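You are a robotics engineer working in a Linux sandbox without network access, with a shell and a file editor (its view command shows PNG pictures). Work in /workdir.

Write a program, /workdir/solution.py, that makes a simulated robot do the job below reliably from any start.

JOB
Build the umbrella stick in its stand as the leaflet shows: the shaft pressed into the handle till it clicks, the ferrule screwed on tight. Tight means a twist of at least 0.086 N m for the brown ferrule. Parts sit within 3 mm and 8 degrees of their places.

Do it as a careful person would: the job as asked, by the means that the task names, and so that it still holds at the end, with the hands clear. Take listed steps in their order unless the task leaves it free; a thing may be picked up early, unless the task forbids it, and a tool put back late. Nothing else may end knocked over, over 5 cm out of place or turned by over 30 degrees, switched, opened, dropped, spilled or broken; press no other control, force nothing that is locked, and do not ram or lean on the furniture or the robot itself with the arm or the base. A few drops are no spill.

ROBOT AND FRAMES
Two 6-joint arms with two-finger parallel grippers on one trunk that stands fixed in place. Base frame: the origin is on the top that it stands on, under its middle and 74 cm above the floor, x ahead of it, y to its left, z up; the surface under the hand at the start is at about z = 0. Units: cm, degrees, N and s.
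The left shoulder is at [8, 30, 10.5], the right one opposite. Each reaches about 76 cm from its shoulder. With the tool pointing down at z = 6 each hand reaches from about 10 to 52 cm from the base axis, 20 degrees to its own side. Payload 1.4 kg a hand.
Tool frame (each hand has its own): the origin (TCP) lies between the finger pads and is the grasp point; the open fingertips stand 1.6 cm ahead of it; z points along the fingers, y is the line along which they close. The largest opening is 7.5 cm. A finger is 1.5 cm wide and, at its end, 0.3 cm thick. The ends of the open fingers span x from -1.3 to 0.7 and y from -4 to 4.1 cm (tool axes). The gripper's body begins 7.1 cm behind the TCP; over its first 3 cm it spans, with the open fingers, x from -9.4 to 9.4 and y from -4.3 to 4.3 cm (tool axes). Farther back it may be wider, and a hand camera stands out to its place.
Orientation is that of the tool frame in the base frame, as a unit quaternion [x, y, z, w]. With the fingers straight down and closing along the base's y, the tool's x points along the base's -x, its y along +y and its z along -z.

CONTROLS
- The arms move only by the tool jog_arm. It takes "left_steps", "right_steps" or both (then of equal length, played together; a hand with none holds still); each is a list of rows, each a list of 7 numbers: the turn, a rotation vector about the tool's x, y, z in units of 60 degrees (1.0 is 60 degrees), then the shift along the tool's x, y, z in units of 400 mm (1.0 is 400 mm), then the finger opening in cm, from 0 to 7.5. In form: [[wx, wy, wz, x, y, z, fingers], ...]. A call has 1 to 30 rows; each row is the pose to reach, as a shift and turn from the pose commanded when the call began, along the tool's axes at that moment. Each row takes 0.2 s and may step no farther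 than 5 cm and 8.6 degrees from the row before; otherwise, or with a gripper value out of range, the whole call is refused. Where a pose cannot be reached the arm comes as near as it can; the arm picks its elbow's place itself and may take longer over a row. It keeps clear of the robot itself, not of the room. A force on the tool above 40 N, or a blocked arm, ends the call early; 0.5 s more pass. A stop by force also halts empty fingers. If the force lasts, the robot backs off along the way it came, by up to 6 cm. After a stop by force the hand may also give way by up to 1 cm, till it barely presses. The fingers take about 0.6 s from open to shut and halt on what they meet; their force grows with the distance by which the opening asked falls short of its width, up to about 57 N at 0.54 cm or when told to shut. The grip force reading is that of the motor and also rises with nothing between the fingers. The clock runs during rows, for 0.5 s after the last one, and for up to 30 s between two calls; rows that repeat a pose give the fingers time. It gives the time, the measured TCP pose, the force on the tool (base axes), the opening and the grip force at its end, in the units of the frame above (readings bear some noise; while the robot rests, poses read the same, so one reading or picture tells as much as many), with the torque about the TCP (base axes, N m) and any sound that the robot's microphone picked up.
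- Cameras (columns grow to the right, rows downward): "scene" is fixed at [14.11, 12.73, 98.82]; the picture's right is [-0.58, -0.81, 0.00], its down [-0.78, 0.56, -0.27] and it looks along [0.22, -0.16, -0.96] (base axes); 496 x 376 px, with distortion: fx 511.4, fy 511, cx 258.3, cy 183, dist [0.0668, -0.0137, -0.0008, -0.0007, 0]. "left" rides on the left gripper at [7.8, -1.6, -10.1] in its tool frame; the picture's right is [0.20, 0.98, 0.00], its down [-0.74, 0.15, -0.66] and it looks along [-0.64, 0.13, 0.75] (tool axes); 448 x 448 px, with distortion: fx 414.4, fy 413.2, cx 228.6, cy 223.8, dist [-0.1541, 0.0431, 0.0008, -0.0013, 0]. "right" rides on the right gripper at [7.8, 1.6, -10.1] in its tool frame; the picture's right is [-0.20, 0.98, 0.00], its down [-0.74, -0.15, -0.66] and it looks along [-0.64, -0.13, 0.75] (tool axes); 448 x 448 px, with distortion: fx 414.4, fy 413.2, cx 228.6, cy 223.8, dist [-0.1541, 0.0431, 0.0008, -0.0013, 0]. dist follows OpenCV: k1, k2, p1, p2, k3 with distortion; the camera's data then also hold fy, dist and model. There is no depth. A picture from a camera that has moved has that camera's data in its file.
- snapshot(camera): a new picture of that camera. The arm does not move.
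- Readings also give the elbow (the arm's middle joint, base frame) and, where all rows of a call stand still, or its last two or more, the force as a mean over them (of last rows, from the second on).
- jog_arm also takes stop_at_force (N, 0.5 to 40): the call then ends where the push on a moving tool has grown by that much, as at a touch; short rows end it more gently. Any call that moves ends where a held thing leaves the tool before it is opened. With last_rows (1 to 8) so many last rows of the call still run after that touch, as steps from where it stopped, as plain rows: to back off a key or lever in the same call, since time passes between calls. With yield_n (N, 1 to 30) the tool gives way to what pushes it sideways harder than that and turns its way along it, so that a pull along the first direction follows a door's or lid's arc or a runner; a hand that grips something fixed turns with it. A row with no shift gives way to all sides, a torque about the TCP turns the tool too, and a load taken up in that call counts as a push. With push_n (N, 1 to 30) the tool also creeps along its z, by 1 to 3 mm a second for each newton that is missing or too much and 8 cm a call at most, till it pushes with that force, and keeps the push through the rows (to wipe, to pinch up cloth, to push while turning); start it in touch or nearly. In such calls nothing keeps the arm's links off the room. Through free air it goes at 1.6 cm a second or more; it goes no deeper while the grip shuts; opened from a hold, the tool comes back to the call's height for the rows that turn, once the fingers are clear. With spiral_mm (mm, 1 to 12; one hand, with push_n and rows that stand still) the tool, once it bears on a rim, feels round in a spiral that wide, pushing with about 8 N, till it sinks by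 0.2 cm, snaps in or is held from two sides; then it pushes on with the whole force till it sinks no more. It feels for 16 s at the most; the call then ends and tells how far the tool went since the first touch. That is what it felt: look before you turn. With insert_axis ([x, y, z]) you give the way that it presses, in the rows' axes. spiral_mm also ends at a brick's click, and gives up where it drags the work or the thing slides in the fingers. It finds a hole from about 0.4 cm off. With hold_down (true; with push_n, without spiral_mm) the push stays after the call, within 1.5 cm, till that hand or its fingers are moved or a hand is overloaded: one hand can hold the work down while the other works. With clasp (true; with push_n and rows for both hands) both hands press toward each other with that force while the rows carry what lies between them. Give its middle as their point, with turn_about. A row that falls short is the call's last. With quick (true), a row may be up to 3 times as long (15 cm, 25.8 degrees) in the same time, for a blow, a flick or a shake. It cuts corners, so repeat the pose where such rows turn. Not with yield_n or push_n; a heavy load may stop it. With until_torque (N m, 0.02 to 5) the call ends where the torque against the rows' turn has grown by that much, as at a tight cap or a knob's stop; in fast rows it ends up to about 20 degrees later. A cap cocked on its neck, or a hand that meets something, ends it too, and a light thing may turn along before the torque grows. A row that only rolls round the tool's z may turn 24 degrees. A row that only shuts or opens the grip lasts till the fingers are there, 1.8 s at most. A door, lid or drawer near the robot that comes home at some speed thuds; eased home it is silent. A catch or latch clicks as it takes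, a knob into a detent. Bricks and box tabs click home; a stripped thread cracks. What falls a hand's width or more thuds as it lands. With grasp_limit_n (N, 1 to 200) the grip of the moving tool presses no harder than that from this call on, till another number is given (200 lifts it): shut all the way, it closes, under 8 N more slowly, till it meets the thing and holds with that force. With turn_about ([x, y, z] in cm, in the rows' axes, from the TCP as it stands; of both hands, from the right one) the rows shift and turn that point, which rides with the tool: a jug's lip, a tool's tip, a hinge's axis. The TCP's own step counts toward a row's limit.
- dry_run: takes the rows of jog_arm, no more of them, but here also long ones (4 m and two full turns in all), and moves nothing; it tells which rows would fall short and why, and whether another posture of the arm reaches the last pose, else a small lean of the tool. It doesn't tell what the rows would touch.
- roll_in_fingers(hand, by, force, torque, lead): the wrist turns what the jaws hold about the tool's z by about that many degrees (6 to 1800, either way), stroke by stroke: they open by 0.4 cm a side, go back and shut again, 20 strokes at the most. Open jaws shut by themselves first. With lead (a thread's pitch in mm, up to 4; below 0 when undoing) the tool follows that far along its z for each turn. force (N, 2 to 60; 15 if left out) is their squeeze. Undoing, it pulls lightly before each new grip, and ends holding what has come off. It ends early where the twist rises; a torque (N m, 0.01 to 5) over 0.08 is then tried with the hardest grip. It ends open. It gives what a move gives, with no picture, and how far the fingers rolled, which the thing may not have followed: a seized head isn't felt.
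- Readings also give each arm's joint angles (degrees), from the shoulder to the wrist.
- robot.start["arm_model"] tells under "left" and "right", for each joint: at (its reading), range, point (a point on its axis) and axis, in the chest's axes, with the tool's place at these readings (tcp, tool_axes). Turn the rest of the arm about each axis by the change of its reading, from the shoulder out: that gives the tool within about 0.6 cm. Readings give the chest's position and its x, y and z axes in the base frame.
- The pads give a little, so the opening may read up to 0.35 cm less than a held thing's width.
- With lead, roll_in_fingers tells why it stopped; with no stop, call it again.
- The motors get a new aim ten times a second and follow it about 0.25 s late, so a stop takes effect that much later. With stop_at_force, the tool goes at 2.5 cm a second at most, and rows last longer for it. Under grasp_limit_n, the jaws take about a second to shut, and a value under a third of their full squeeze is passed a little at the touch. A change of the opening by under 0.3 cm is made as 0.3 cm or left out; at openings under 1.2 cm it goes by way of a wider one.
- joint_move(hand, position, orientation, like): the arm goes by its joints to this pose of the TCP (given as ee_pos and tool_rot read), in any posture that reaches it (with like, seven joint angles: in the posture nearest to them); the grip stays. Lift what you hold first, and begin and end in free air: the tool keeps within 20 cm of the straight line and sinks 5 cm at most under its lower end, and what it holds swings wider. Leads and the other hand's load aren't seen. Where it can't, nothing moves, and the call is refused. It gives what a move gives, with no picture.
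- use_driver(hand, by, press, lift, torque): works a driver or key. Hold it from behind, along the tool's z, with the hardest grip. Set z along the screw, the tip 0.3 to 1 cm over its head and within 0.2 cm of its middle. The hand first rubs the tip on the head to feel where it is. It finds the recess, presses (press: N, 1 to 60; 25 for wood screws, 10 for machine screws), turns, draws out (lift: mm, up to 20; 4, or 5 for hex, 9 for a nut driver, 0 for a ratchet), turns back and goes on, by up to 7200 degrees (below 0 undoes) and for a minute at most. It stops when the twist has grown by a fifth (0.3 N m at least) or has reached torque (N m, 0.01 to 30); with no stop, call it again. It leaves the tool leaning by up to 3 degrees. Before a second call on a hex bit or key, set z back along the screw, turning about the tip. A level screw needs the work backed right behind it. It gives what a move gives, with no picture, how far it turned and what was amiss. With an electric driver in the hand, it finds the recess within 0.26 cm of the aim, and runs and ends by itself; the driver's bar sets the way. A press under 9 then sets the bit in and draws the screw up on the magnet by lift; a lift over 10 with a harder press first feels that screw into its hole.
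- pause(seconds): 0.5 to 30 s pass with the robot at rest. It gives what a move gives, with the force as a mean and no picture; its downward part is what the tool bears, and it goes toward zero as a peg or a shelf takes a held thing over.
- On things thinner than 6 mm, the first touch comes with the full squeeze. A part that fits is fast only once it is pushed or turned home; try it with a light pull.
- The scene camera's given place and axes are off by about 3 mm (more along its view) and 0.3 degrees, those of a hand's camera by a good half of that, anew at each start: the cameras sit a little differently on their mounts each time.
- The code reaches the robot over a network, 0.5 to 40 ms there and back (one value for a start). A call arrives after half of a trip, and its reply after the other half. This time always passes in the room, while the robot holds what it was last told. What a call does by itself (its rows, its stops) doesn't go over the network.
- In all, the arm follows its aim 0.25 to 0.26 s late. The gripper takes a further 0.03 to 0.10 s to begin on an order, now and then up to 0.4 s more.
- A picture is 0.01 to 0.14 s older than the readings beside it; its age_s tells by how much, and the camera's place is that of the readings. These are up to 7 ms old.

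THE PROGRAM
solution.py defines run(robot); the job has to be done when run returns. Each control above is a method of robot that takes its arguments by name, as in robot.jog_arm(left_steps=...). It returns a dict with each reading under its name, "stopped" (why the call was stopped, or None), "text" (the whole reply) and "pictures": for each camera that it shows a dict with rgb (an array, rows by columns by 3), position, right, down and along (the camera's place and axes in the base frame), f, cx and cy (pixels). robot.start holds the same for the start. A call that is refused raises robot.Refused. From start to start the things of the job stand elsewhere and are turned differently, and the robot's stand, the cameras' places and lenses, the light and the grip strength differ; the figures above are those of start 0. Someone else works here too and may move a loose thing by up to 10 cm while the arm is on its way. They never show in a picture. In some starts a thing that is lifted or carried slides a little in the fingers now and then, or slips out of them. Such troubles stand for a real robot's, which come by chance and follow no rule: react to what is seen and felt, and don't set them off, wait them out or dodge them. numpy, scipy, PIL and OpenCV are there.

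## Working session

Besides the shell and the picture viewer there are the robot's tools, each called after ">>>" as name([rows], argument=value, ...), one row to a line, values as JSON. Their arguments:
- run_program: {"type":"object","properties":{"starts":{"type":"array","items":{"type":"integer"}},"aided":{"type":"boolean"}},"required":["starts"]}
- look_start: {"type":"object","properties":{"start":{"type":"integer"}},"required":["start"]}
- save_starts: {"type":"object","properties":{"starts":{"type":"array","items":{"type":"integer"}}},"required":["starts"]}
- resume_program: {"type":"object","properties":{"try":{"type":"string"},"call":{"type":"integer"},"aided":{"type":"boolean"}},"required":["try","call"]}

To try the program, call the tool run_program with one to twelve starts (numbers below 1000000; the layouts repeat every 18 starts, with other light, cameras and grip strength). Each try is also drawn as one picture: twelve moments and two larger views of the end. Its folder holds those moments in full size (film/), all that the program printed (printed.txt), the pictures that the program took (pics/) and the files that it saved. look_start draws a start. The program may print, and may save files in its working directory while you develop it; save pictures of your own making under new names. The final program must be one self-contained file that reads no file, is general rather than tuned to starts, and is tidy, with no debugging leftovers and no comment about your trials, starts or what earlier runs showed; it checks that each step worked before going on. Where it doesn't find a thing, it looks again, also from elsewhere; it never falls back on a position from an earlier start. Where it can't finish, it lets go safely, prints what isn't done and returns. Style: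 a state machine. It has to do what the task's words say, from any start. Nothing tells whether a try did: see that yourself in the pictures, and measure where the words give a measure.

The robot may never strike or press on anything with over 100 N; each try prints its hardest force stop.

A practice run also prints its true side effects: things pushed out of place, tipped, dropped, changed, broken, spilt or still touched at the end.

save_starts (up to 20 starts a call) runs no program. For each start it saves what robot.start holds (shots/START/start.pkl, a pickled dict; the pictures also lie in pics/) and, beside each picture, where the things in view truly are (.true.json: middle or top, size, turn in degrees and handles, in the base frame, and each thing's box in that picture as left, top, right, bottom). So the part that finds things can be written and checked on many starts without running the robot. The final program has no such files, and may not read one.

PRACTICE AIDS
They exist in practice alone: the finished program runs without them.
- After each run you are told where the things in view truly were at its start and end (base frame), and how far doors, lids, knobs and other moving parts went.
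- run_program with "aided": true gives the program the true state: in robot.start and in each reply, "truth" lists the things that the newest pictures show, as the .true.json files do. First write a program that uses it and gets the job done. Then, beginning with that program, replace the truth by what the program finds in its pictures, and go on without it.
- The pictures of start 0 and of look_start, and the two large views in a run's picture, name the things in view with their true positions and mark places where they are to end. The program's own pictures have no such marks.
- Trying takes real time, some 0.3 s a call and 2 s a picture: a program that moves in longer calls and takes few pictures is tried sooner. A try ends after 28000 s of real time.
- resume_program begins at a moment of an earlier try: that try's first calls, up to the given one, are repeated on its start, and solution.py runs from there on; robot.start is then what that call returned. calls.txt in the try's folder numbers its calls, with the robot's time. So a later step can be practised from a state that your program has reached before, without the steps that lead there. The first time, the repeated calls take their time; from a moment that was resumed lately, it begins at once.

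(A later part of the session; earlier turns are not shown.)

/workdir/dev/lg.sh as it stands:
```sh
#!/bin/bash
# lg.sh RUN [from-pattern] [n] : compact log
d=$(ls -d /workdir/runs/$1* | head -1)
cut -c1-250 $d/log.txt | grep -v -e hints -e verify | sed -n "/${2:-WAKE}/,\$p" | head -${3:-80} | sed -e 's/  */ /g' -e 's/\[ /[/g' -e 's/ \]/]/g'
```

>>> run_program(starts=[329,330,331,332,333,334,335,336,337,338,339,340], aided=true)

```text
start 329: the program ran to its end; ended at 1296 s after 764 calls; force stops 0; side effects: none; picture: runs/029_start329/film.png
truly, at the start (base frame, cm): square blue handle middle [42.8, 33.5, 2.8], turned -49.0 degrees; yellow tip cup middle [10.0, -4.1, 0.9], turned -59.0 degrees; buffer spring middle [24.2, 32.9, 1.3], turned 67.0 degrees; slim runner middle [27.2, 0.6, 2.2], turned 7.0 degrees; white stop sleeve middle [20.1, -2.8, 1.1], turned 55.0 degrees; top notch middle [22.9, 6.3, 0.7], turned 108.0 degrees; green felt washer middle [41.5, -7.5, 2.1], turned -90.0 degrees; red rosette middle [24.0, 22.2, 2.1], turned -95.0 degrees; silver top cap middle [28.5, -13.5, 2.3], turned -90.0 degrees; short shaft middle [37.0, 21.2, 9.7], turned -95.0 degrees; brown ferrule middle [43.4, -19.6, 1.9], turned -27.0 degrees; red upper shell middle [40.8, -31.0, 1.8], turned -90.0 degrees; teal upper shell middle [40.8, -25.5, 1.8], turned -90.0 degrees; yellow upper shell middle [40.8, -36.5, 1.8], turned -90.0 degrees; shell board middle [35.0, -31.0, 0.5], turned -90.0 degrees; teal lower shell middle [29.6, -31.0, 1.7], turned -90.0 degrees
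truly, at the end (base frame, cm): square blue handle middle [35.0, 4.5, 3.6], turned -85.0 degrees; yellow tip cup middle [35.0, 4.5, 7.3], turned -118.0 degrees; buffer spring middle [35.0, 4.5, 8.0], turned -11.0 degrees; slim runner middle [35.0, 4.5, 11.5], turned -25.0 degrees; white stop sleeve middle [35.0, 4.5, 14.8], turned 94.0 degrees; red rosette middle [35.0, 4.5, 19.0], turned -128.0 degrees; silver top cap middle [35.0, 4.5, 19.6], turned -83.0 degrees; brown ferrule middle [35.0, 4.5, 21.9], turned -8.0 degrees; red lower shell middle [29.6, -36.5, 1.7], turned -90.0 degrees; teal lower shell middle [29.6, -31.0, 1.7], turned -90.0 degrees; yellow upper shell middle [40.8, -36.5, 1.8], turned -90.0 degrees; shell board middle [35.0, -31.0, 0.5], turned -90.0 degrees; yellow lower shell middle [29.6, -25.5, 1.7], turned -90.0 degrees; red upper shell middle [40.8, -31.0, 1.8], turned -90.0 degrees; teal upper shell middle [40.8, -25.5, 1.8], turned -90.0 degrees; peg board middle [29.6, 18.9, 2.0], turned -93.0 degrees
Runner: it is no longer where it was.
Ferrule: twist 0.11 N m.
The umbrella stick is built.

start 330: the program ran to its end; ended at 1291 s after 817 calls; force stops 0; side effects: none; picture: runs/029_start330/film.png
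truly, at the start (base frame, cm): square blue handle middle [41.8, -1.0, 2.8], turned 168.0 degrees; yellow tip cup middle [48.0, 3.3, 0.9], turned -74.0 degrees; buffer spring middle [19.3, 16.6, 1.3], turned 97.0 degrees; slim runner middle [49.1, -16.7, 2.2], turned -132.0 degrees; white stop sleeve middle [27.5, -8.9, 1.1], turned 2.0 degrees; top notch middle [23.5, -4.6, 0.7], turned -107.0 degrees; green felt washer middle [37.8, -14.7, 2.1], turned -86.0 degrees; red rosette middle [31.4, 19.4, 2.1], turned -94.0 degrees; silver top cap middle [25.2, -21.5, 2.3], turned -86.0 degrees; short shaft middle [44.3, 18.5, 9.7], turned -94.0 degrees; brown ferrule middle [49.4, -2.3, 1.9], turned -173.0 degrees; teal upper shell middle [40.8, -30.5, 1.8], turned -90.0 degrees; red upper shell middle [40.8, -36.0, 1.8], turned -90.0 degrees; shell board middle [35.0, -36.0, 0.5], turned -90.0 degrees; yellow lower shell middle [29.6, -30.5, 1.7], turned -90.0 degrees; yellow upper shell middle [40.8, -41.5, 1.8], turned -90.0 degrees
truly, at the end (base frame, cm): square blue handle middle [35.0, -0.5, 3.6], turned 95.0 degrees; yellow tip cup middle [35.0, -0.5, 7.3], turned -88.0 degrees; slim runner middle [35.0, -0.5, 11.5], turned -99.0 degrees; white stop sleeve middle [35.0, -0.5, 14.8], turned 11.0 degrees; top notch middle [35.0, -0.5, 18.0], turned -92.0 degrees; green felt washer middle [35.0, -0.6, 18.8], turned -72.0 degrees; red rosette middle [35.0, -0.6, 19.0], turned -111.0 degrees; silver top cap middle [35.0, -0.6, 19.6], turned -67.0 degrees; short shaft middle [35.0, -0.5, 12.6], turned -88.0 degrees; brown ferrule middle [35.0, -0.5, 21.9], turned 150.0 degrees; red lower shell middle [29.6, -41.5, 1.7], turned -90.0 degrees; teal lower shell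 middle [29.6, -36.0, 1.7], turned -90.0 degrees; yellow lower shell middle [29.6, -30.5, 1.7], turned -90.0 degrees; shell board middle [35.0, -36.0, 0.5], turned -90.0 degrees; yellow upper shell middle [40.8, -41.5, 1.8], turned -90.0 degrees; red upper shell middle [40.8, -36.0, 1.8], turned -90.0 degrees
Sleeve: it is no longer where it was.
Ferrule: twist 0.18 N m.
The umbrella stick is built.

start 331: the program ran to its end; ended at 1339 s after 807 calls; force stops 0; side effects: none; picture: runs/029_start331/film.png
truly, at the start (base frame, cm): square blue handle middle [34.9, 15.6, 2.4], turned 165.0 degrees; yellow tip cup middle [22.7, -8.1, 1.8], turned -160.0 degrees; buffer spring middle [20.9, 8.4, 1.3], turned 108.0 degrees; slim runner middle [49.2, -19.3, 2.2], turned -174.0 degrees; white stop sleeve middle [45.0, 3.2, 1.1], turned 115.0 degrees; top notch middle [29.9, 7.5, 0.8], turned 171.0 degrees; green felt washer middle [32.5, -7.0, 2.1], turned -78.0 degrees; red rosette middle [28.4, 26.7, 2.1], turned -106.0 degrees; silver top cap middle [21.0, -15.6, 2.3], turned -78.0 degrees; short shaft middle [40.9, 23.2, 9.7], turned -106.0 degrees; brown ferrule middle [40.9, -6.5, 1.9], turned 28.0 degrees; red upper shell middle [40.8, -31.0, 1.8], turned -90.0 degrees; teal upper shell middle [40.8, -25.5, 1.8], turned -90.0 degrees; yellow upper shell middle [40.8, -36.5, 1.8], turned -90.0 degrees; shell board middle [35.0, -31.0, 0.5], turned -90.0 degrees; teal lower shell middle [29.6, -31.0, 1.7], turned -90.0 degrees
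truly, at the end (base frame, cm): square blue handle middle [35.0, 4.5, 3.6], turned -175.0 degrees; yellow tip cup middle [35.0, 4.4, 7.3], turned -146.0 degrees; slim runner middle [35.0, 4.5, 11.5], turned -128.0 degrees; red rosette middle [35.0, 4.5, 19.0], turned -126.0 degrees; silver top cap middle [35.0, 4.5, 19.6], turned -63.0 degrees; brown ferrule middle [35.0, 4.5, 21.9], turned 15.0 degrees; red lower shell middle [29.6, -36.5, 1.7], turned -90.0 degrees; teal lower shell middle [29.6, -31.0, 1.7], turned -90.0 degrees; yellow upper shell middle [40.8, -36.5, 1.8], turned -90.0 degrees; shell board middle [35.0, -31.0, 0.5], turned -90.0 degrees; yellow lower shell middle [29.6, -25.5, 1.7], turned -90.0 degrees; red upper shell middle [40.8, -31.0, 1.8], turned -90.0 degrees; teal upper shell middle [40.8, -25.5, 1.8], turned -90.0 degrees; peg board middle [33.4, 22.3, 2.0], turned -104.0 degrees; button board middle [35.0, -74.0, 1.0], turned -90.0 degrees; peg board middle [26.8, -11.2, 1.1], turned -78.0 degrees
Cup: the fingers did not close on it.
Ferrule: twist 0.15 N m.
The umbrella stick is built.

start 332: the program ran to its end; ended at 1211 s after 745 calls; force stops 0; side effects: none; picture: runs/029_start332/film.png
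truly, at the start (base frame, cm): square blue handle middle [39.0, 30.1, 2.8], turned -107.0 degrees; yellow tip cup middle [19.1, -3.0, 0.9], turned -143.0 degrees; buffer spring middle [12.6, 14.6, 1.3], turned -178.0 degrees; slim runner middle [47.5, 19.8, 2.2], turned -7.0 degrees; white stop sleeve middle [19.5, 12.8, 1.1], turned -67.0 degrees; top notch middle [46.7, 6.6, 0.7], turned -157.0 degrees; green felt washer middle [44.8, -9.1, 2.1], turned -90.0 degrees; red rosette middle [27.2, 22.0, 2.1], turned -92.0 degrees; silver top cap middle [31.8, -15.0, 2.3], turned -90.0 degrees; short shaft middle [40.2, 21.5, 9.7], turned -92.0 degrees; brown ferrule middle [37.6, -0.2, 2.7], turned -45.0 degrees; red upper shell middle [40.8, -31.0, 1.8], turned -90.0 degrees; teal upper shell middle [40.8, -25.5, 1.8], turned -90.0 degrees; yellow upper shell middle [40.8, -36.5, 1.8], turned -90.0 degrees; shell board middle [35.0, -31.0, 0.5], turned -90.0 degrees; teal lower shell middle [29.6, -31.0, 1.7], turned -90.0 degrees
truly, at the end (base frame, cm): square blue handle middle [35.0, 4.5, 3.6], turned -87.0 degrees; yellow tip cup middle [35.0, 4.5, 7.3], turned -102.0 degrees; buffer spring middle [35.0, 4.6, 8.0], turned 156.0 degrees; slim runner middle [35.0, 4.5, 11.5], turned -30.0 degrees; white stop sleeve middle [34.9, 4.5, 14.8], turned -67.0 degrees; red rosette middle [35.0, 4.5, 19.0], turned -112.0 degrees; silver top cap middle [35.0, 4.5, 19.6], turned -78.0 degrees; brown ferrule middle [35.0, 4.5, 21.9], turned -145.0 degrees; red lower shell middle [29.6, -36.5, 1.7], turned -90.0 degrees; teal lower shell middle [29.6, -31.0, 1.7], turned -90.0 degrees; yellow upper shell middle [40.8, -36.5, 1.8], turned -90.0 degrees; shell board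 middle [35.0, -31.0, 0.5], turned -90.0 degrees; yellow lower shell middle [29.6, -25.5, 1.7], turned -90.0 degrees; red upper shell middle [40.8, -31.0, 1.8], turned -90.0 degrees; teal upper shell middle [40.8, -25.5, 1.8], turned -90.0 degrees; peg board middle [33.5, 18.7, 2.0], turned -92.0 degrees
Ferrule: twist 0.11 N m.
The umbrella stick is built.

start 333: the program ran to its end; ended at 1328 s after 849 calls; force stops 0; side effects: none; picture: runs/029_start333/film.png
truly, at the start (base frame, cm): square blue handle middle [17.4, 22.0, 2.8], turned -167.0 degrees; yellow tip cup middle [47.6, 1.8, 0.9], turned -166.0 degrees; buffer spring middle [32.0, 28.1, 1.3], turned 66.0 degrees; slim runner middle [49.4, 16.3, 2.2], turned 121.0 degrees; white stop sleeve middle [14.1, -9.8, 1.1], turned 141.0 degrees; top notch middle [20.8, 5.9, 0.7], turned 78.0 degrees; green felt washer middle [38.8, -11.3, 2.1], turned -80.0 degrees; red rosette middle [29.2, 20.3, 2.1], turned -92.0 degrees; silver top cap middle [27.1, -19.6, 2.3], turned -80.0 degrees; short shaft middle [42.2, 19.7, 9.7], turned -92.0 degrees; brown ferrule middle [27.3, -0.9, 1.9], turned 160.0 degrees; teal upper shell middle [40.8, -30.5, 1.8], turned -90.0 degrees; red upper shell middle [40.8, -36.0, 1.8], turned -90.0 degrees; shell board middle [35.0, -36.0, 0.5], turned -90.0 degrees; yellow lower shell middle [29.6, -30.5, 1.7], turned -90.0 degrees; yellow upper shell middle [40.8, -41.5, 1.8], turned -90.0 degrees
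truly, at the end (base frame, cm): square blue handle middle [35.0, -0.5, 3.6], turned 93.0 degrees; yellow tip cup middle [35.0, -0.6, 7.3], turned -180.0 degrees; slim runner middle [35.0, -0.6, 11.5], turned 95.0 degrees; white stop sleeve middle [35.0, -0.5, 14.8], turned 180.0 degrees; top notch middle [35.0, -0.5, 18.0], turned 54.0 degrees; green felt washer middle [35.0, -0.5, 18.8], turned -85.0 degrees; red rosette middle [35.0, -0.5, 19.0], turned -119.0 degrees; silver top cap middle [35.0, -0.5, 19.6], turned -64.0 degrees; short shaft middle [35.0, -0.5, 12.6], turned -117.0 degrees; brown ferrule middle [35.0, -0.5, 21.9], turned 149.0 degrees; red lower shell middle [29.6, -41.5, 1.7], turned -90.0 degrees; teal lower shell middle [29.6, -36.0, 1.7], turned -90.0 degrees; yellow lower shell middle [29.6, -30.5, 1.7], turned -90.0 degrees; shell board middle [35.0, -36.0, 0.5], turned -90.0 degrees; yellow upper shell middle [40.8, -41.5, 1.8], turned -90.0 degrees; red upper shell middle [40.8, -36.0, 1.8], turned -90.0 degrees
Ferrule: twist 0.16 N m.
The umbrella stick is built.

start 334: the program ran to its end; ended at 1230 s after 746 calls; force stops 0; side effects: none; picture: runs/029_start334/film.png
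truly, at the start (base frame, cm): square blue handle middle [44.1, -0.1, 2.8], turned -101.0 degrees; yellow tip cup middle [28.5, 9.0, 0.9], turned -2.0 degrees; buffer spring middle [23.1, 6.1, 1.3], turned -90.0 degrees; slim runner middle [49.8, -3.5, 2.2], turned 135.0 degrees; white stop sleeve middle [30.1, -4.2, 1.1], turned 124.0 degrees; top notch middle [10.2, 13.4, 0.7], turned 154.0 degrees; green felt washer middle [36.1, -8.0, 2.1], turned -89.0 degrees; red rosette middle [29.8, 22.9, 2.1], turned -80.0 degrees; silver top cap middle [23.2, -14.3, 2.3], turned -89.0 degrees; short shaft middle [42.6, 25.1, 9.7], turned -80.0 degrees; brown ferrule middle [42.9, 4.6, 1.9], turned 40.0 degrees; red upper shell middle [40.8, -31.0, 1.8], turned -90.0 degrees; teal upper shell middle [40.8, -25.5, 1.8], turned -90.0 degrees; yellow upper shell middle [40.8, -36.5, 1.8], turned -90.0 degrees; shell board middle [35.0, -31.0, 0.5], turned -90.0 degrees; teal lower shell middle [29.6, -31.0, 1.7], turned -90.0 degrees
truly, at the end (base frame, cm): square blue handle middle [35.0, 4.5, 3.6], turned -87.0 degrees; yellow tip cup middle [35.0, 4.5, 7.3], turned 14.0 degrees; buffer spring middle [35.0, 4.5, 8.0], turned -107.0 degrees; slim runner middle [35.0, 4.5, 11.5], turned 154.0 degrees; white stop sleeve middle [35.0, 4.5, 14.8], turned 139.0 degrees; red rosette middle [35.0, 4.5, 19.0], turned -111.0 degrees; silver top cap middle [35.0, 4.5, 19.6], turned -78.0 degrees; brown ferrule middle [35.0, 4.5, 21.9], turned -20.0 degrees; red lower shell middle [29.6, -36.5, 1.7], turned -90.0 degrees; teal lower shell middle [29.6, -31.0, 1.7], turned -90.0 degrees; yellow upper shell middle [40.8, -36.5, 1.8], turned -90.0 degrees; shell board middle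 [35.0, -31.0, 0.5], turned -90.0 degrees; yellow lower shell middle [29.6, -25.5, 1.7], turned -90.0 degrees; red upper shell middle [40.8, -31.0, 1.8], turned -90.0 degrees; teal upper shell middle [40.8, -25.5, 1.8], turned -90.0 degrees; peg board middle [36.5, 21.1, 2.0], turned -80.0 degrees
Ferrule: twist 0.19 N m.
The umbrella stick is built.

start 335: the program ran to its end; ended at 2014 s after 803 calls; force stops 0; side effects: none; picture: runs/029_start335/film.png
truly, at the start (base frame, cm): square blue handle middle [15.2, 24.4, 2.8], turned 146.0 degrees; yellow tip cup middle [17.9, 6.7, 0.9], turned 61.0 degrees; buffer spring middle [27.9, 14.7, 2.2], turned 17.0 degrees; slim runner middle [29.6, -3.7, 3.0], turned 5.0 degrees; white stop sleeve middle [43.3, -9.5, 1.1], turned -71.0 degrees; top notch middle [32.2, 7.2, 0.7], turned -130.0 degrees; green felt washer middle [34.5, -15.9, 2.1], turned -100.0 degrees; red rosette middle [23.7, 20.5, 2.1], turned -87.0 degrees; silver top cap middle [20.6, -19.7, 2.3], turned -100.0 degrees; short shaft middle [36.7, 21.1, 9.7], turned -87.0 degrees; brown ferrule middle [40.4, -4.5, 1.9], turned 33.0 degrees; teal upper shell middle [35.8, -30.5, 1.8], turned -90.0 degrees; red upper shell middle [35.8, -36.0, 1.8], turned -90.0 degrees; yellow upper shell middle [35.8, -41.5, 1.8], turned -90.0 degrees; shell board middle [30.0, -36.0, 0.5], turned -90.0 degrees; peg board middle [30.3, 17.8, 2.0], turned -87.0 degrees
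truly, at the end (base frame, cm): yellow tip cup middle [17.9, 6.7, 0.9], turned 61.0 degrees; buffer spring middle [28.0, 14.7, 2.2], turned 17.0 degrees; slim runner middle [28.5, -5.8, 1.4], turned -36.0 degrees; white stop sleeve middle [43.3, -9.5, 1.1], turned -71.0 degrees; top notch middle [32.2, 7.2, 0.7], turned -130.0 degrees; green felt washer middle [34.5, -15.9, 2.1], turned -100.0 degrees; red rosette middle [23.8, 20.5, 2.1], turned -88.0 degrees; silver top cap middle [20.6, -19.7, 2.3], turned -100.0 degrees; short shaft middle [5.9, -12.3, 0.9], turned 107.0 degrees; brown ferrule middle [40.4, -4.5, 1.9], turned 33.0 degrees; teal lower shell middle [24.6, -36.0, 1.7], turned -90.0 degrees; yellow upper shell middle [35.8, -41.5, 1.8], turned -90.0 degrees; shell board middle [30.0, -36.0, 0.5], turned -90.0 degrees; yellow lower shell middle [24.6, -30.5, 1.7], turned -90.0 degrees; red upper shell middle [35.8, -36.0, 1.8], turned -90.0 degrees; teal upper shell middle [35.8, -30.8, 1.8], turned -91.0 degrees
Shaft: a move ended early: stopped in row 24 (right hand): the arm was blocked; the commanded pose is now the measured one.
Shaft: it sits in the fingers so that it cannot be brought to the stand.
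Shaft: it did not stay where it was put.
Shaft: the fingers did not close on it.
Shaft: no hand can get at it.
Shaft: the fingers did not close on it.
Shaft: no hand can get at it.
Shaft: no hand can get at it.
Not done: the shaft is not on the stick; the cup is not on the stick; the spring is not on the stick; the runner is not on the stick; the sleeve is not on the stick; the notch is not on the stick; the washer is not on the stick; the rosette is not on the stick; the cap is not on the stick; the ferrule is not on the stick.

start 336: the program ran to its end; ended at 1281 s after 786 calls; force stops 0; side effects: none; picture: runs/029_start336/film.png
truly, at the start (base frame, cm): square blue handle middle [42.0, 9.2, 2.8], turned -2.0 degrees; yellow tip cup middle [44.1, 3.2, 0.9], turned -12.0 degrees; buffer spring middle [19.2, 17.6, 1.3], turned 178.0 degrees; slim runner middle [24.9, -4.2, 2.2], turned 119.0 degrees; white stop sleeve middle [50.2, -10.0, 1.1], turned 152.0 degrees; top notch middle [25.4, 18.6, 0.7], turned 66.0 degrees; green felt washer middle [45.9, -9.1, 2.1], turned -91.0 degrees; red rosette middle [33.4, 22.6, 2.1], turned -85.0 degrees; silver top cap middle [32.9, -15.0, 2.3], turned -91.0 degrees; short shaft middle [46.4, 23.8, 9.7], turned -85.0 degrees; brown ferrule middle [50.0, -0.9, 1.9], turned -106.0 degrees; red upper shell middle [40.8, -31.0, 1.8], turned -90.0 degrees; teal upper shell middle [40.8, -25.5, 1.8], turned -90.0 degrees; yellow upper shell middle [40.8, -36.5, 1.8], turned -90.0 degrees; peg board middle [40.2, 20.3, 2.0], turned -85.0 degrees; shell board middle [35.0, -31.0, 0.5], turned -90.0 degrees
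truly, at the end (base frame, cm): square blue handle middle [35.0, 4.5, 3.6], turned 4.0 degrees; yellow tip cup middle [35.0, 4.5, 7.3], turned 8.0 degrees; buffer spring middle [35.0, 4.6, 8.0], turned 167.0 degrees; slim runner middle [35.0, 4.5, 11.5], turned 142.0 degrees; white stop sleeve middle [35.0, 4.5, 14.8], turned -162.0 degrees; red rosette middle [35.0, 4.5, 19.0], turned -101.0 degrees; silver top cap middle [35.0, 4.5, 19.6], turned -88.0 degrees; short shaft middle [35.0, 4.5, 12.6], turned -111.0 degrees; brown ferrule middle [35.0, 4.5, 21.9], turned -123.0 degrees; shell board middle [35.0, -31.0, 0.5], turned -90.0 degrees; red upper shell middle [40.8, -31.0, 1.8], turned -90.0 degrees; teal upper shell middle [40.8, -25.5, 1.8], turned -90.0 degrees; peg board middle [40.2, 20.3, 2.0], turned -84.0 degrees; button board middle [35.0, -74.0, 1.0], turned -90.0 degrees; peg board middle [39.4, -12.2, 1.1], turned -91.0 degrees; handle leaflet middle [63.4, -52.5, 13.3], turned -90.0 degrees
Ferrule: twist 0.14 N m.
The umbrella stick is built.

start 337: the program ran to its end; ended at 1261 s after 783 calls; force stops 0; side effects: none; picture: runs/029_start337/film.png
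truly, at the start (base frame, cm): square blue handle middle [29.4, 27.5, 2.8], turned 146.0 degrees; yellow tip cup middle [32.2, 4.1, 1.7], turned -14.0 degrees; buffer spring middle [39.8, -0.5, 1.3], turned 72.0 degrees; slim runner middle [23.6, -5.7, 1.0], turned 107.0 degrees; white stop sleeve middle [43.1, -25.0, 1.1], turned -176.0 degrees; top notch middle [38.1, 24.1, 0.7], turned -65.0 degrees; green felt washer middle [38.3, -12.6, 2.1], turned -87.0 degrees; red rosette middle [23.5, 17.5, 2.1], turned -90.0 degrees; silver top cap middle [25.6, -19.2, 2.3], turned -87.0 degrees; short shaft middle [36.5, 17.5, 9.7], turned -90.0 degrees; brown ferrule middle [36.8, -4.4, 1.9], turned -179.0 degrees; teal upper shell middle [35.8, -30.5, 1.8], turned -90.0 degrees; red upper shell middle [35.8, -36.0, 1.8], turned -90.0 degrees; yellow upper shell middle [35.8, -41.5, 1.8], turned -90.0 degrees; shell board middle [30.0, -36.0, 0.5], turned -90.0 degrees; yellow lower shell middle [24.6, -30.5, 1.7], turned -90.0 degrees
truly, at the end (base frame, cm): square blue handle middle [30.0, -0.5, 3.6], turned 94.0 degrees; yellow tip cup middle [30.0, -0.5, 7.3], turned 31.0 degrees; slim runner middle [30.0, -0.5, 11.5], turned -127.0 degrees; white stop sleeve middle [30.0, -0.5, 14.8], turned -125.0 degrees; red rosette middle [30.0, -0.5, 19.0], turned -120.0 degrees; silver top cap middle [30.0, -0.5, 19.6], turned -88.0 degrees; brown ferrule middle [30.0, -0.5, 21.9], turned 157.0 degrees; red lower shell middle [24.6, -41.5, 1.7], turned -90.0 degrees; teal lower shell middle [24.6, -36.0, 1.7], turned -90.0 degrees; yellow upper shell middle [35.8, -41.5, 1.8], turned -90.0 degrees; shell board middle [30.0, -36.0, 0.5], turned -90.0 degrees; yellow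 lower shell middle [24.6, -30.5, 1.7], turned -90.0 degrees; red upper shell middle [35.8, -36.0, 1.8], turned -90.0 degrees; teal upper shell middle [35.8, -30.5, 1.8], turned -90.0 degrees; peg board middle [32.0, -15.9, 1.1], turned -87.0 degrees; peg board middle [29.9, 14.5, 2.0], turned -90.0 degrees
Ferrule: twist 0.15 N m.
The umbrella stick is built.

start 338: the program ran to its end; ended at 1198 s after 747 calls; force stops 0; side effects: none; picture: runs/029_start338/film.png
truly, at the start (base frame, cm): square blue handle middle [43.9, 2.5, 2.8], turned -35.0 degrees; yellow tip cup middle [13.8, -15.1, 0.9], turned -89.0 degrees; buffer spring middle [46.0, 8.6, 1.3], turned -69.0 degrees; slim runner middle [18.1, 2.6, 2.2], turned -33.0 degrees; white stop sleeve middle [41.8, -3.0, 1.1], turned 133.0 degrees; top notch middle [30.3, 9.7, 1.0], turned -3.0 degrees; green felt washer middle [43.4, -10.9, 2.1], turned -95.0 degrees; red rosette middle [26.1, 25.5, 2.1], turned -74.0 degrees; silver top cap middle [29.9, -15.8, 2.3], turned -95.0 degrees; short shaft middle [38.6, 29.0, 9.7], turned -74.0 degrees; brown ferrule middle [15.0, -7.4, 1.9], turned -61.0 degrees; red upper shell middle [40.8, -31.0, 1.8], turned -90.0 degrees; teal upper shell middle [40.8, -25.5, 1.8], turned -90.0 degrees; yellow upper shell middle [40.8, -36.5, 1.8], turned -90.0 degrees; shell board middle [35.0, -31.0, 0.5], turned -90.0 degrees; peg board middle [33.1, 24.4, 2.0], turned -74.0 degrees
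truly, at the end (base frame, cm): square blue handle middle [35.0, 4.5, 3.6], turned 4.0 degrees; yellow tip cup middle [35.0, 4.5, 7.3], turned -44.0 degrees; slim runner middle [35.0, 4.5, 11.5], turned -58.0 degrees; white stop sleeve middle [35.0, 4.5, 14.8], turned 145.0 degrees; top notch middle [35.0, 4.5, 18.0], turned -103.0 degrees; green felt washer middle [35.0, 4.5, 18.8], turned -105.0 degrees; red rosette middle [35.0, 4.5, 19.0], turned -111.0 degrees; silver top cap middle [35.0, 4.5, 19.6], turned -91.0 degrees; short shaft middle [35.0, 4.5, 12.6], turned -114.0 degrees; brown ferrule middle [35.0, 4.5, 21.9], turned -64.0 degrees; red lower shell middle [29.6, -36.5, 1.7], turned -90.0 degrees; teal lower shell middle [29.6, -31.0, 1.7], turned -90.0 degrees; yellow upper shell middle [40.8, -36.5, 1.8], turned -90.0 degrees; shell board middle [35.0, -31.0, 0.5], turned -90.0 degrees; yellow lower shell middle [29.6, -25.5, 1.7], turned -90.0 degrees; red upper shell middle [40.8, -31.0, 1.8], turned -90.0 degrees
Ferrule: twist 0.13 N m.
The umbrella stick is built.

start 339: the program ran to its end; ended at 1253 s after 776 calls; force stops 0; side effects: none; picture: runs/029_start339/film.png
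truly, at the start (base frame, cm): square blue handle middle [32.3, 29.9, 2.8], turned 37.0 degrees; yellow tip cup middle [43.0, -10.0, 0.9], turned 54.0 degrees; slim runner middle [36.4, 3.9, 2.2], turned 152.0 degrees; white stop sleeve middle [44.2, -1.4, 1.1], turned 20.0 degrees; top notch middle [38.7, -1.7, 0.7], turned -159.0 degrees; green felt washer middle [33.0, -12.4, 2.1], turned -94.0 degrees; red rosette middle [24.1, 18.6, 2.1], turned -92.0 degrees; silver top cap middle [19.7, -17.5, 2.3], turned -94.0 degrees; short shaft middle [37.0, 18.0, 9.7], turned -92.0 degrees; brown ferrule middle [43.2, -15.6, 1.9], turned 76.0 degrees; teal upper shell middle [35.8, -30.5, 1.8], turned -90.0 degrees; red upper shell middle [35.8, -36.0, 1.8], turned -90.0 degrees; yellow upper shell middle [35.8, -41.5, 1.8], turned -90.0 degrees; shell board middle [30.0, -36.0, 0.5], turned -90.0 degrees; yellow lower shell middle [24.6, -30.5, 1.7], turned -90.0 degrees; peg board middle [30.4, 15.3, 2.0], turned -92.0 degrees
truly, at the end (base frame, cm): square blue handle middle [30.0, -0.5, 3.6], turned -86.0 degrees; yellow tip cup middle [30.0, -0.5, 7.3], turned 104.0 degrees; slim runner middle [30.0, -0.6, 11.5], turned 153.0 degrees; red rosette middle [30.0, -0.5, 19.0], turned -119.0 degrees; silver top cap middle [30.0, -0.5, 19.6], turned -76.0 degrees; brown ferrule middle [30.0, -0.5, 21.9], turned 86.0 degrees; red lower shell middle [24.6, -41.5, 1.7], turned -90.0 degrees; teal lower shell middle [24.6, -36.0, 1.7], turned -90.0 degrees; yellow upper shell middle [35.8, -41.5, 1.8], turned -90.0 degrees; shell board middle [30.0, -36.0, 0.5], turned -90.0 degrees; yellow lower shell middle [24.6, -30.5, 1.7], turned -90.0 degrees; red upper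 shell middle [35.8, -36.0, 1.8], turned -90.0 degrees; teal upper shell middle [35.8, -30.5, 1.8], turned -90.0 degrees; peg board middle [30.4, 15.3, 2.0], turned -92.0 degrees; peg board middle [26.3, -15.0, 1.1], turned -94.0 degrees; white tray middle [54.5, 53.5, 1.5], turned -90.0 degrees
Notch: it is no longer where it was.
Ferrule: twist 0.15 N m.
The umbrella stick is built.

start 340: the program ran to its end; ended at 1281 s after 781 calls; force stops 0; side effects: none; picture: runs/029_start340/film.png
truly, at the start (base frame, cm): square blue handle middle [29.4, 29.9, 2.8], turned 49.0 degrees; yellow tip cup middle [11.0, -13.9, 0.9], turned -68.0 degrees; buffer spring middle [41.7, -3.7, 1.3], turned 90.0 degrees; slim runner middle [28.7, -3.8, 3.0], turned 31.0 degrees; white stop sleeve middle [16.6, -22.3, 1.1], turned 37.0 degrees; top notch middle [20.6, 25.6, 0.7], turned 163.0 degrees; green felt washer middle [35.9, -10.9, 2.1], turned -88.0 degrees; red rosette middle [17.5, 13.9, 2.1], turned -81.0 degrees; silver top cap middle [23.1, -17.3, 2.3], turned -88.0 degrees; short shaft middle [30.3, 15.9, 9.7], turned -81.0 degrees; brown ferrule middle [32.7, -24.0, 1.9], turned 178.0 degrees; teal upper shell middle [35.8, -30.5, 1.8], turned -90.0 degrees; red upper shell middle [35.8, -36.0, 1.8], turned -90.0 degrees; yellow upper shell middle [35.8, -41.5, 1.8], turned -90.0 degrees; shell board middle [30.0, -36.0, 0.5], turned -90.0 degrees; yellow lower shell middle [24.6, -30.5, 1.7], turned -90.0 degrees
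truly, at the end (base frame, cm): square blue handle middle [30.0, -0.5, 3.6], turned 5.0 degrees; yellow tip cup middle [30.0, -0.5, 7.3], turned -30.0 degrees; slim runner middle [30.0, -0.5, 11.5], turned 20.0 degrees; white stop sleeve middle [30.0, -0.5, 14.8], turned 72.0 degrees; top notch middle [30.0, -0.5, 18.0], turned 134.0 degrees; green felt washer middle [30.0, -0.5, 18.8], turned -107.0 degrees; red rosette middle [30.0, -0.5, 19.0], turned -111.0 degrees; silver top cap middle [30.0, -0.5, 19.6], turned -79.0 degrees; short shaft middle [30.0, -0.5, 12.6], turned -83.0 degrees; brown ferrule middle [30.0, -0.5, 21.9], turned 166.0 degrees; red lower shell middle [24.6, -41.5, 1.7], turned -90.0 degrees; teal lower shell middle [24.6, -36.0, 1.7], turned -90.0 degrees; yellow upper shell middle [35.8, -41.5, 1.8], turned -90.0 degrees; shell board middle [30.0, -36.0, 0.5], turned -90.0 degrees; yellow lower shell middle [24.6, -30.5, 1.7], turned -90.0 degrees; red upper shell middle [35.8, -36.0, 1.8], turned -90.0 degrees
Ferrule: twist 0.16 N m.
The umbrella stick is built.
```

```bash
cd /workdir && bash dev/lg.sh 029_start335 "== PICK shaft" 70 | cut -c1-260 | head -90; wc -l src/*.py
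```

```text
[103 225s] == PICK shaft
[103 225s] grasp right True 7.5 lean 57 world 57 az 60 open 2.5 [37.71 20.8 0.9]
[109 243s] glance 8 0.56 [0.08 -0.05 -0.04] [0. 0. 1.51] <36.7 21.1 9.7 t0 y-87>
[112 246s] glance 9 0.51 [0.02 0.02 -0.19] [0. 0. -0.31] <36.7 21.1 9.7 t0 y-87>
[116 253s] gripped 0.68 54.0
[118 258s] lifted 10 0.68 0.59 <36.9 21.1 17.6 t1 y-90>
[118 258s] == INSERT shaft
[122 267s] measure 11 [0.39 0.37 0.36 0.35 0.36 0.31 0.35 0.32 0.32] held [-2.68 0.03 -1.86] 0.5 target [0.03 -0.03 0.08] [0.6 0.2] rel [-0.3 -0.13 14.02] tilt 0.8 <29.7 -0.6 19.9 t0 y-102>
[125 272s] measure 12 [0.37 0.41 0.35 0.36 0.38 0.31 0.38 0.33 0.33] held [-2.83 -0.03 -1.85] -0.4 target [0.54 -0.1 -0.12] [1. -1.1] rel [-0.55 0.07 12.52] tilt 1.0 <30.0 -0.5 14.9 t1 y-102>
[128 277s] measure 13 [0.34 0.39 0.47 0.51 0.39 0.52 0.4 0. 0.38] held [0.24 -0. 0.09] -5.2 target [0.14 0.1 0.26] [1.2 -1.1] rel [0.33 1.06 9.58] tilt 11.0 <31.3 1.0 12.6 t11 y-105>
[128 277s] settle 0 15.9
[136 299s] settle 8 30.0
[139 302s] measure 14 [0.57 0.58 0. 0. 0.5 0. 0.47 0. 0.44] held [-0.23 -0.01 0.31] -0.8 target [0.29 0.48 0.23] [0.8 0.4] rel [0.59 0.98 9.95] tilt 6.6 <31.7 1.3 13.0 t14 y-106>
[139 302s] settle 0 16.6
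[147 323s] settle 8 25.4
[150 326s] measure 15 [0.34 0.46 0.5 0. 0.47 0. 0.48 0. 0.3] held [-0.03 -0.02 0.28] -3.6 target [0.06 0.08 -0.] [1.1 1.3] rel [0.51 0.99 9.78] tilt 7.7 <31.4 1.2 12.9 t12 y-106>
[150 326s] settle 0 15.0
[158 346s] settle 8 27.5
[161 349s] measure 16 [0.45 0.52 0. 0. 0. 0. 0.43 0. 0.51] held [0.17 -0. -0.3] -0.0 target [0.02 0.1 -0.02] [1.9 2.3] rel [0.14 0.53 9.82] tilt 4.7 <31.3 1.0 13.0 t11 y-107>
[161 349s] settle 0 8.0
[169 369s] settle 8 19.5
[172 371s] measure 17 [0. 0. 0. 0. 0. 0. 0.44 0. 0.46] held [-0.62 -0.07 -0.11] 7.4 target [0.27 0.22 -0.21] [4.9 5.4] rel [0.13 0.41 10.48] tilt 1.0 <31.3 1.0 12.8 t11 y-110>
[172 371s] settle 0 10.0
[180 394s] settle 8 28.1
[182 398s] sank 4.95 dq [0.21 3.01 -1.45 -0.13 0.29 0.] [-12.2 -15.1 22.4]
[184 398s] measure 18 [0.3 0.4 0.35 0.27 0.23 0. 0.29 0. 0.41] held [-0.8 -0. 0.53] 7.3 target [0.17 0.2 -0.33] [6.1 6.2] rel [1.11 1.49 10.39] tilt 3.4 <32.0 1.8 12.6 t17 y-114>
[184 398s] enter 0 depth -3.99 beside 1.85
[188 408s] measure 19 [0.33 0.31 0.28 0.3 0.3 0.27 0.3 0.32 0.38] held [0.83 -0.01 -1.23] 10.3 target [0.12 -0.03 -0.28] [5.7 5.5] rel [-0.6 -0.28 10.64] tilt 2.2 <31.0 0.7 12.8 t8 y-114>
[188 408s] settle 0 10.9
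[196 434s] settle 8 33.6
[199 438s] measure 20 [0.1 0.11 0.15 0.24 0.16 0.22 0.24 0.44 0.29] held [-5.47 -0.15 -3.73] -4.8 target [0.17 0.48 0.11] [5.6 6.9] rel [-1.63 -1.78 17.23] tilt 12.2 <32.2 2.0 13.1 t18 y-116>
[199 438s] settle 0 27.1
[200 444s] REPLY stopped in row 24 (right hand): the arm was blocked; the commanded pose is now the measured one ['stops so far: 1', 'stopped in row 24 (right hand): the arm was blocked; the commanded pose is now the measured one']
[201 445s] REPLY None ['stops so far: 1']
[201 445s] TROUBLE a move ended early: stopped in row 24 (right hand): the arm was blocked; the commanded pose is now the measured one 
[201 445s] == RECOVER shaft
[202 450s] REPLY None ['stops so far: 1']
[203 453s] REPLY None ['stops so far: 1']
[203 453s] == INSERT shaft
[203 453s] TROUBLE it sits in the fingers so that it cannot be brought to the stand 
[203 453s] == RECOVER shaft
[204 455s] REPLY None ['stops so far: 1']
[204 455s] == SET_ASIDE shaft
[204 455s] resting place [10.8 -8.97 0.38] [0.82 0.57 0.] -22.04152444787655
[205 465s] REPLY None ['stops so far: 1']
[206 469s] REPLY None ['stops so far: 1']
[207 472s] REPLY None ['stops so far: 1']
[208 473s] REPLY None ['stops so far: 1']
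[209 477s] REPLY None ['stops so far: 1']
[210 480s] REPLY None ['stops so far: 1']
[212 484s] REPLY None ['stops so far: 1']
[214 485s] REPLY None ['stops so far: 1']
[215 490s] REPLY None ['stops so far: 1']
[216 490s] TROUBLE it did not stay where it was put 
[216 490s] == RECOVER shaft
[217 491s] REPLY None ['stops so far: 1']
[218 495s] REPLY None ['stops so far: 1']
[218 495s] == FIND shaft
[219 502s] REPLY None ['stops so far: 1']
[220 502s] REPLY None ['stops so far: 1']
[222 504s] REPLY None ['stops so far: 1']
[222 504s] fixture board 1 0.92 [28.13 -18.18 0.] 171 1
[222 504s] fixture board 2 0.87 [31.25 17.75 0.] 0 1
[222 504s] holder [0.31 0.26 0.24 0.22]
[223 510s] REPLY None ['stops so far: 1']
[225 513s] REPLY None ['stops so far: 1']
[227 518s] REPLY None ['stops so far: 1']
[229 524s] REPLY None ['stops so far: 1']
[230 530s] REPLY None ['stops so far: 1']
[231 530s] holder [21.06 -20.03 0.9] 0.19 [0.24 -0.28 0.]
   242 src/a_base.py
   132 src/b_shapes.py
   371 src/c_motion.py
   102 src/d_calib.py
   139 src/e_fit.py
   320 src/f_find.py
   383 src/g_bench.py
   182 src/h_plan.py
   569 src/i_job.py
    68 src/y_debug.py
  2508 total
```

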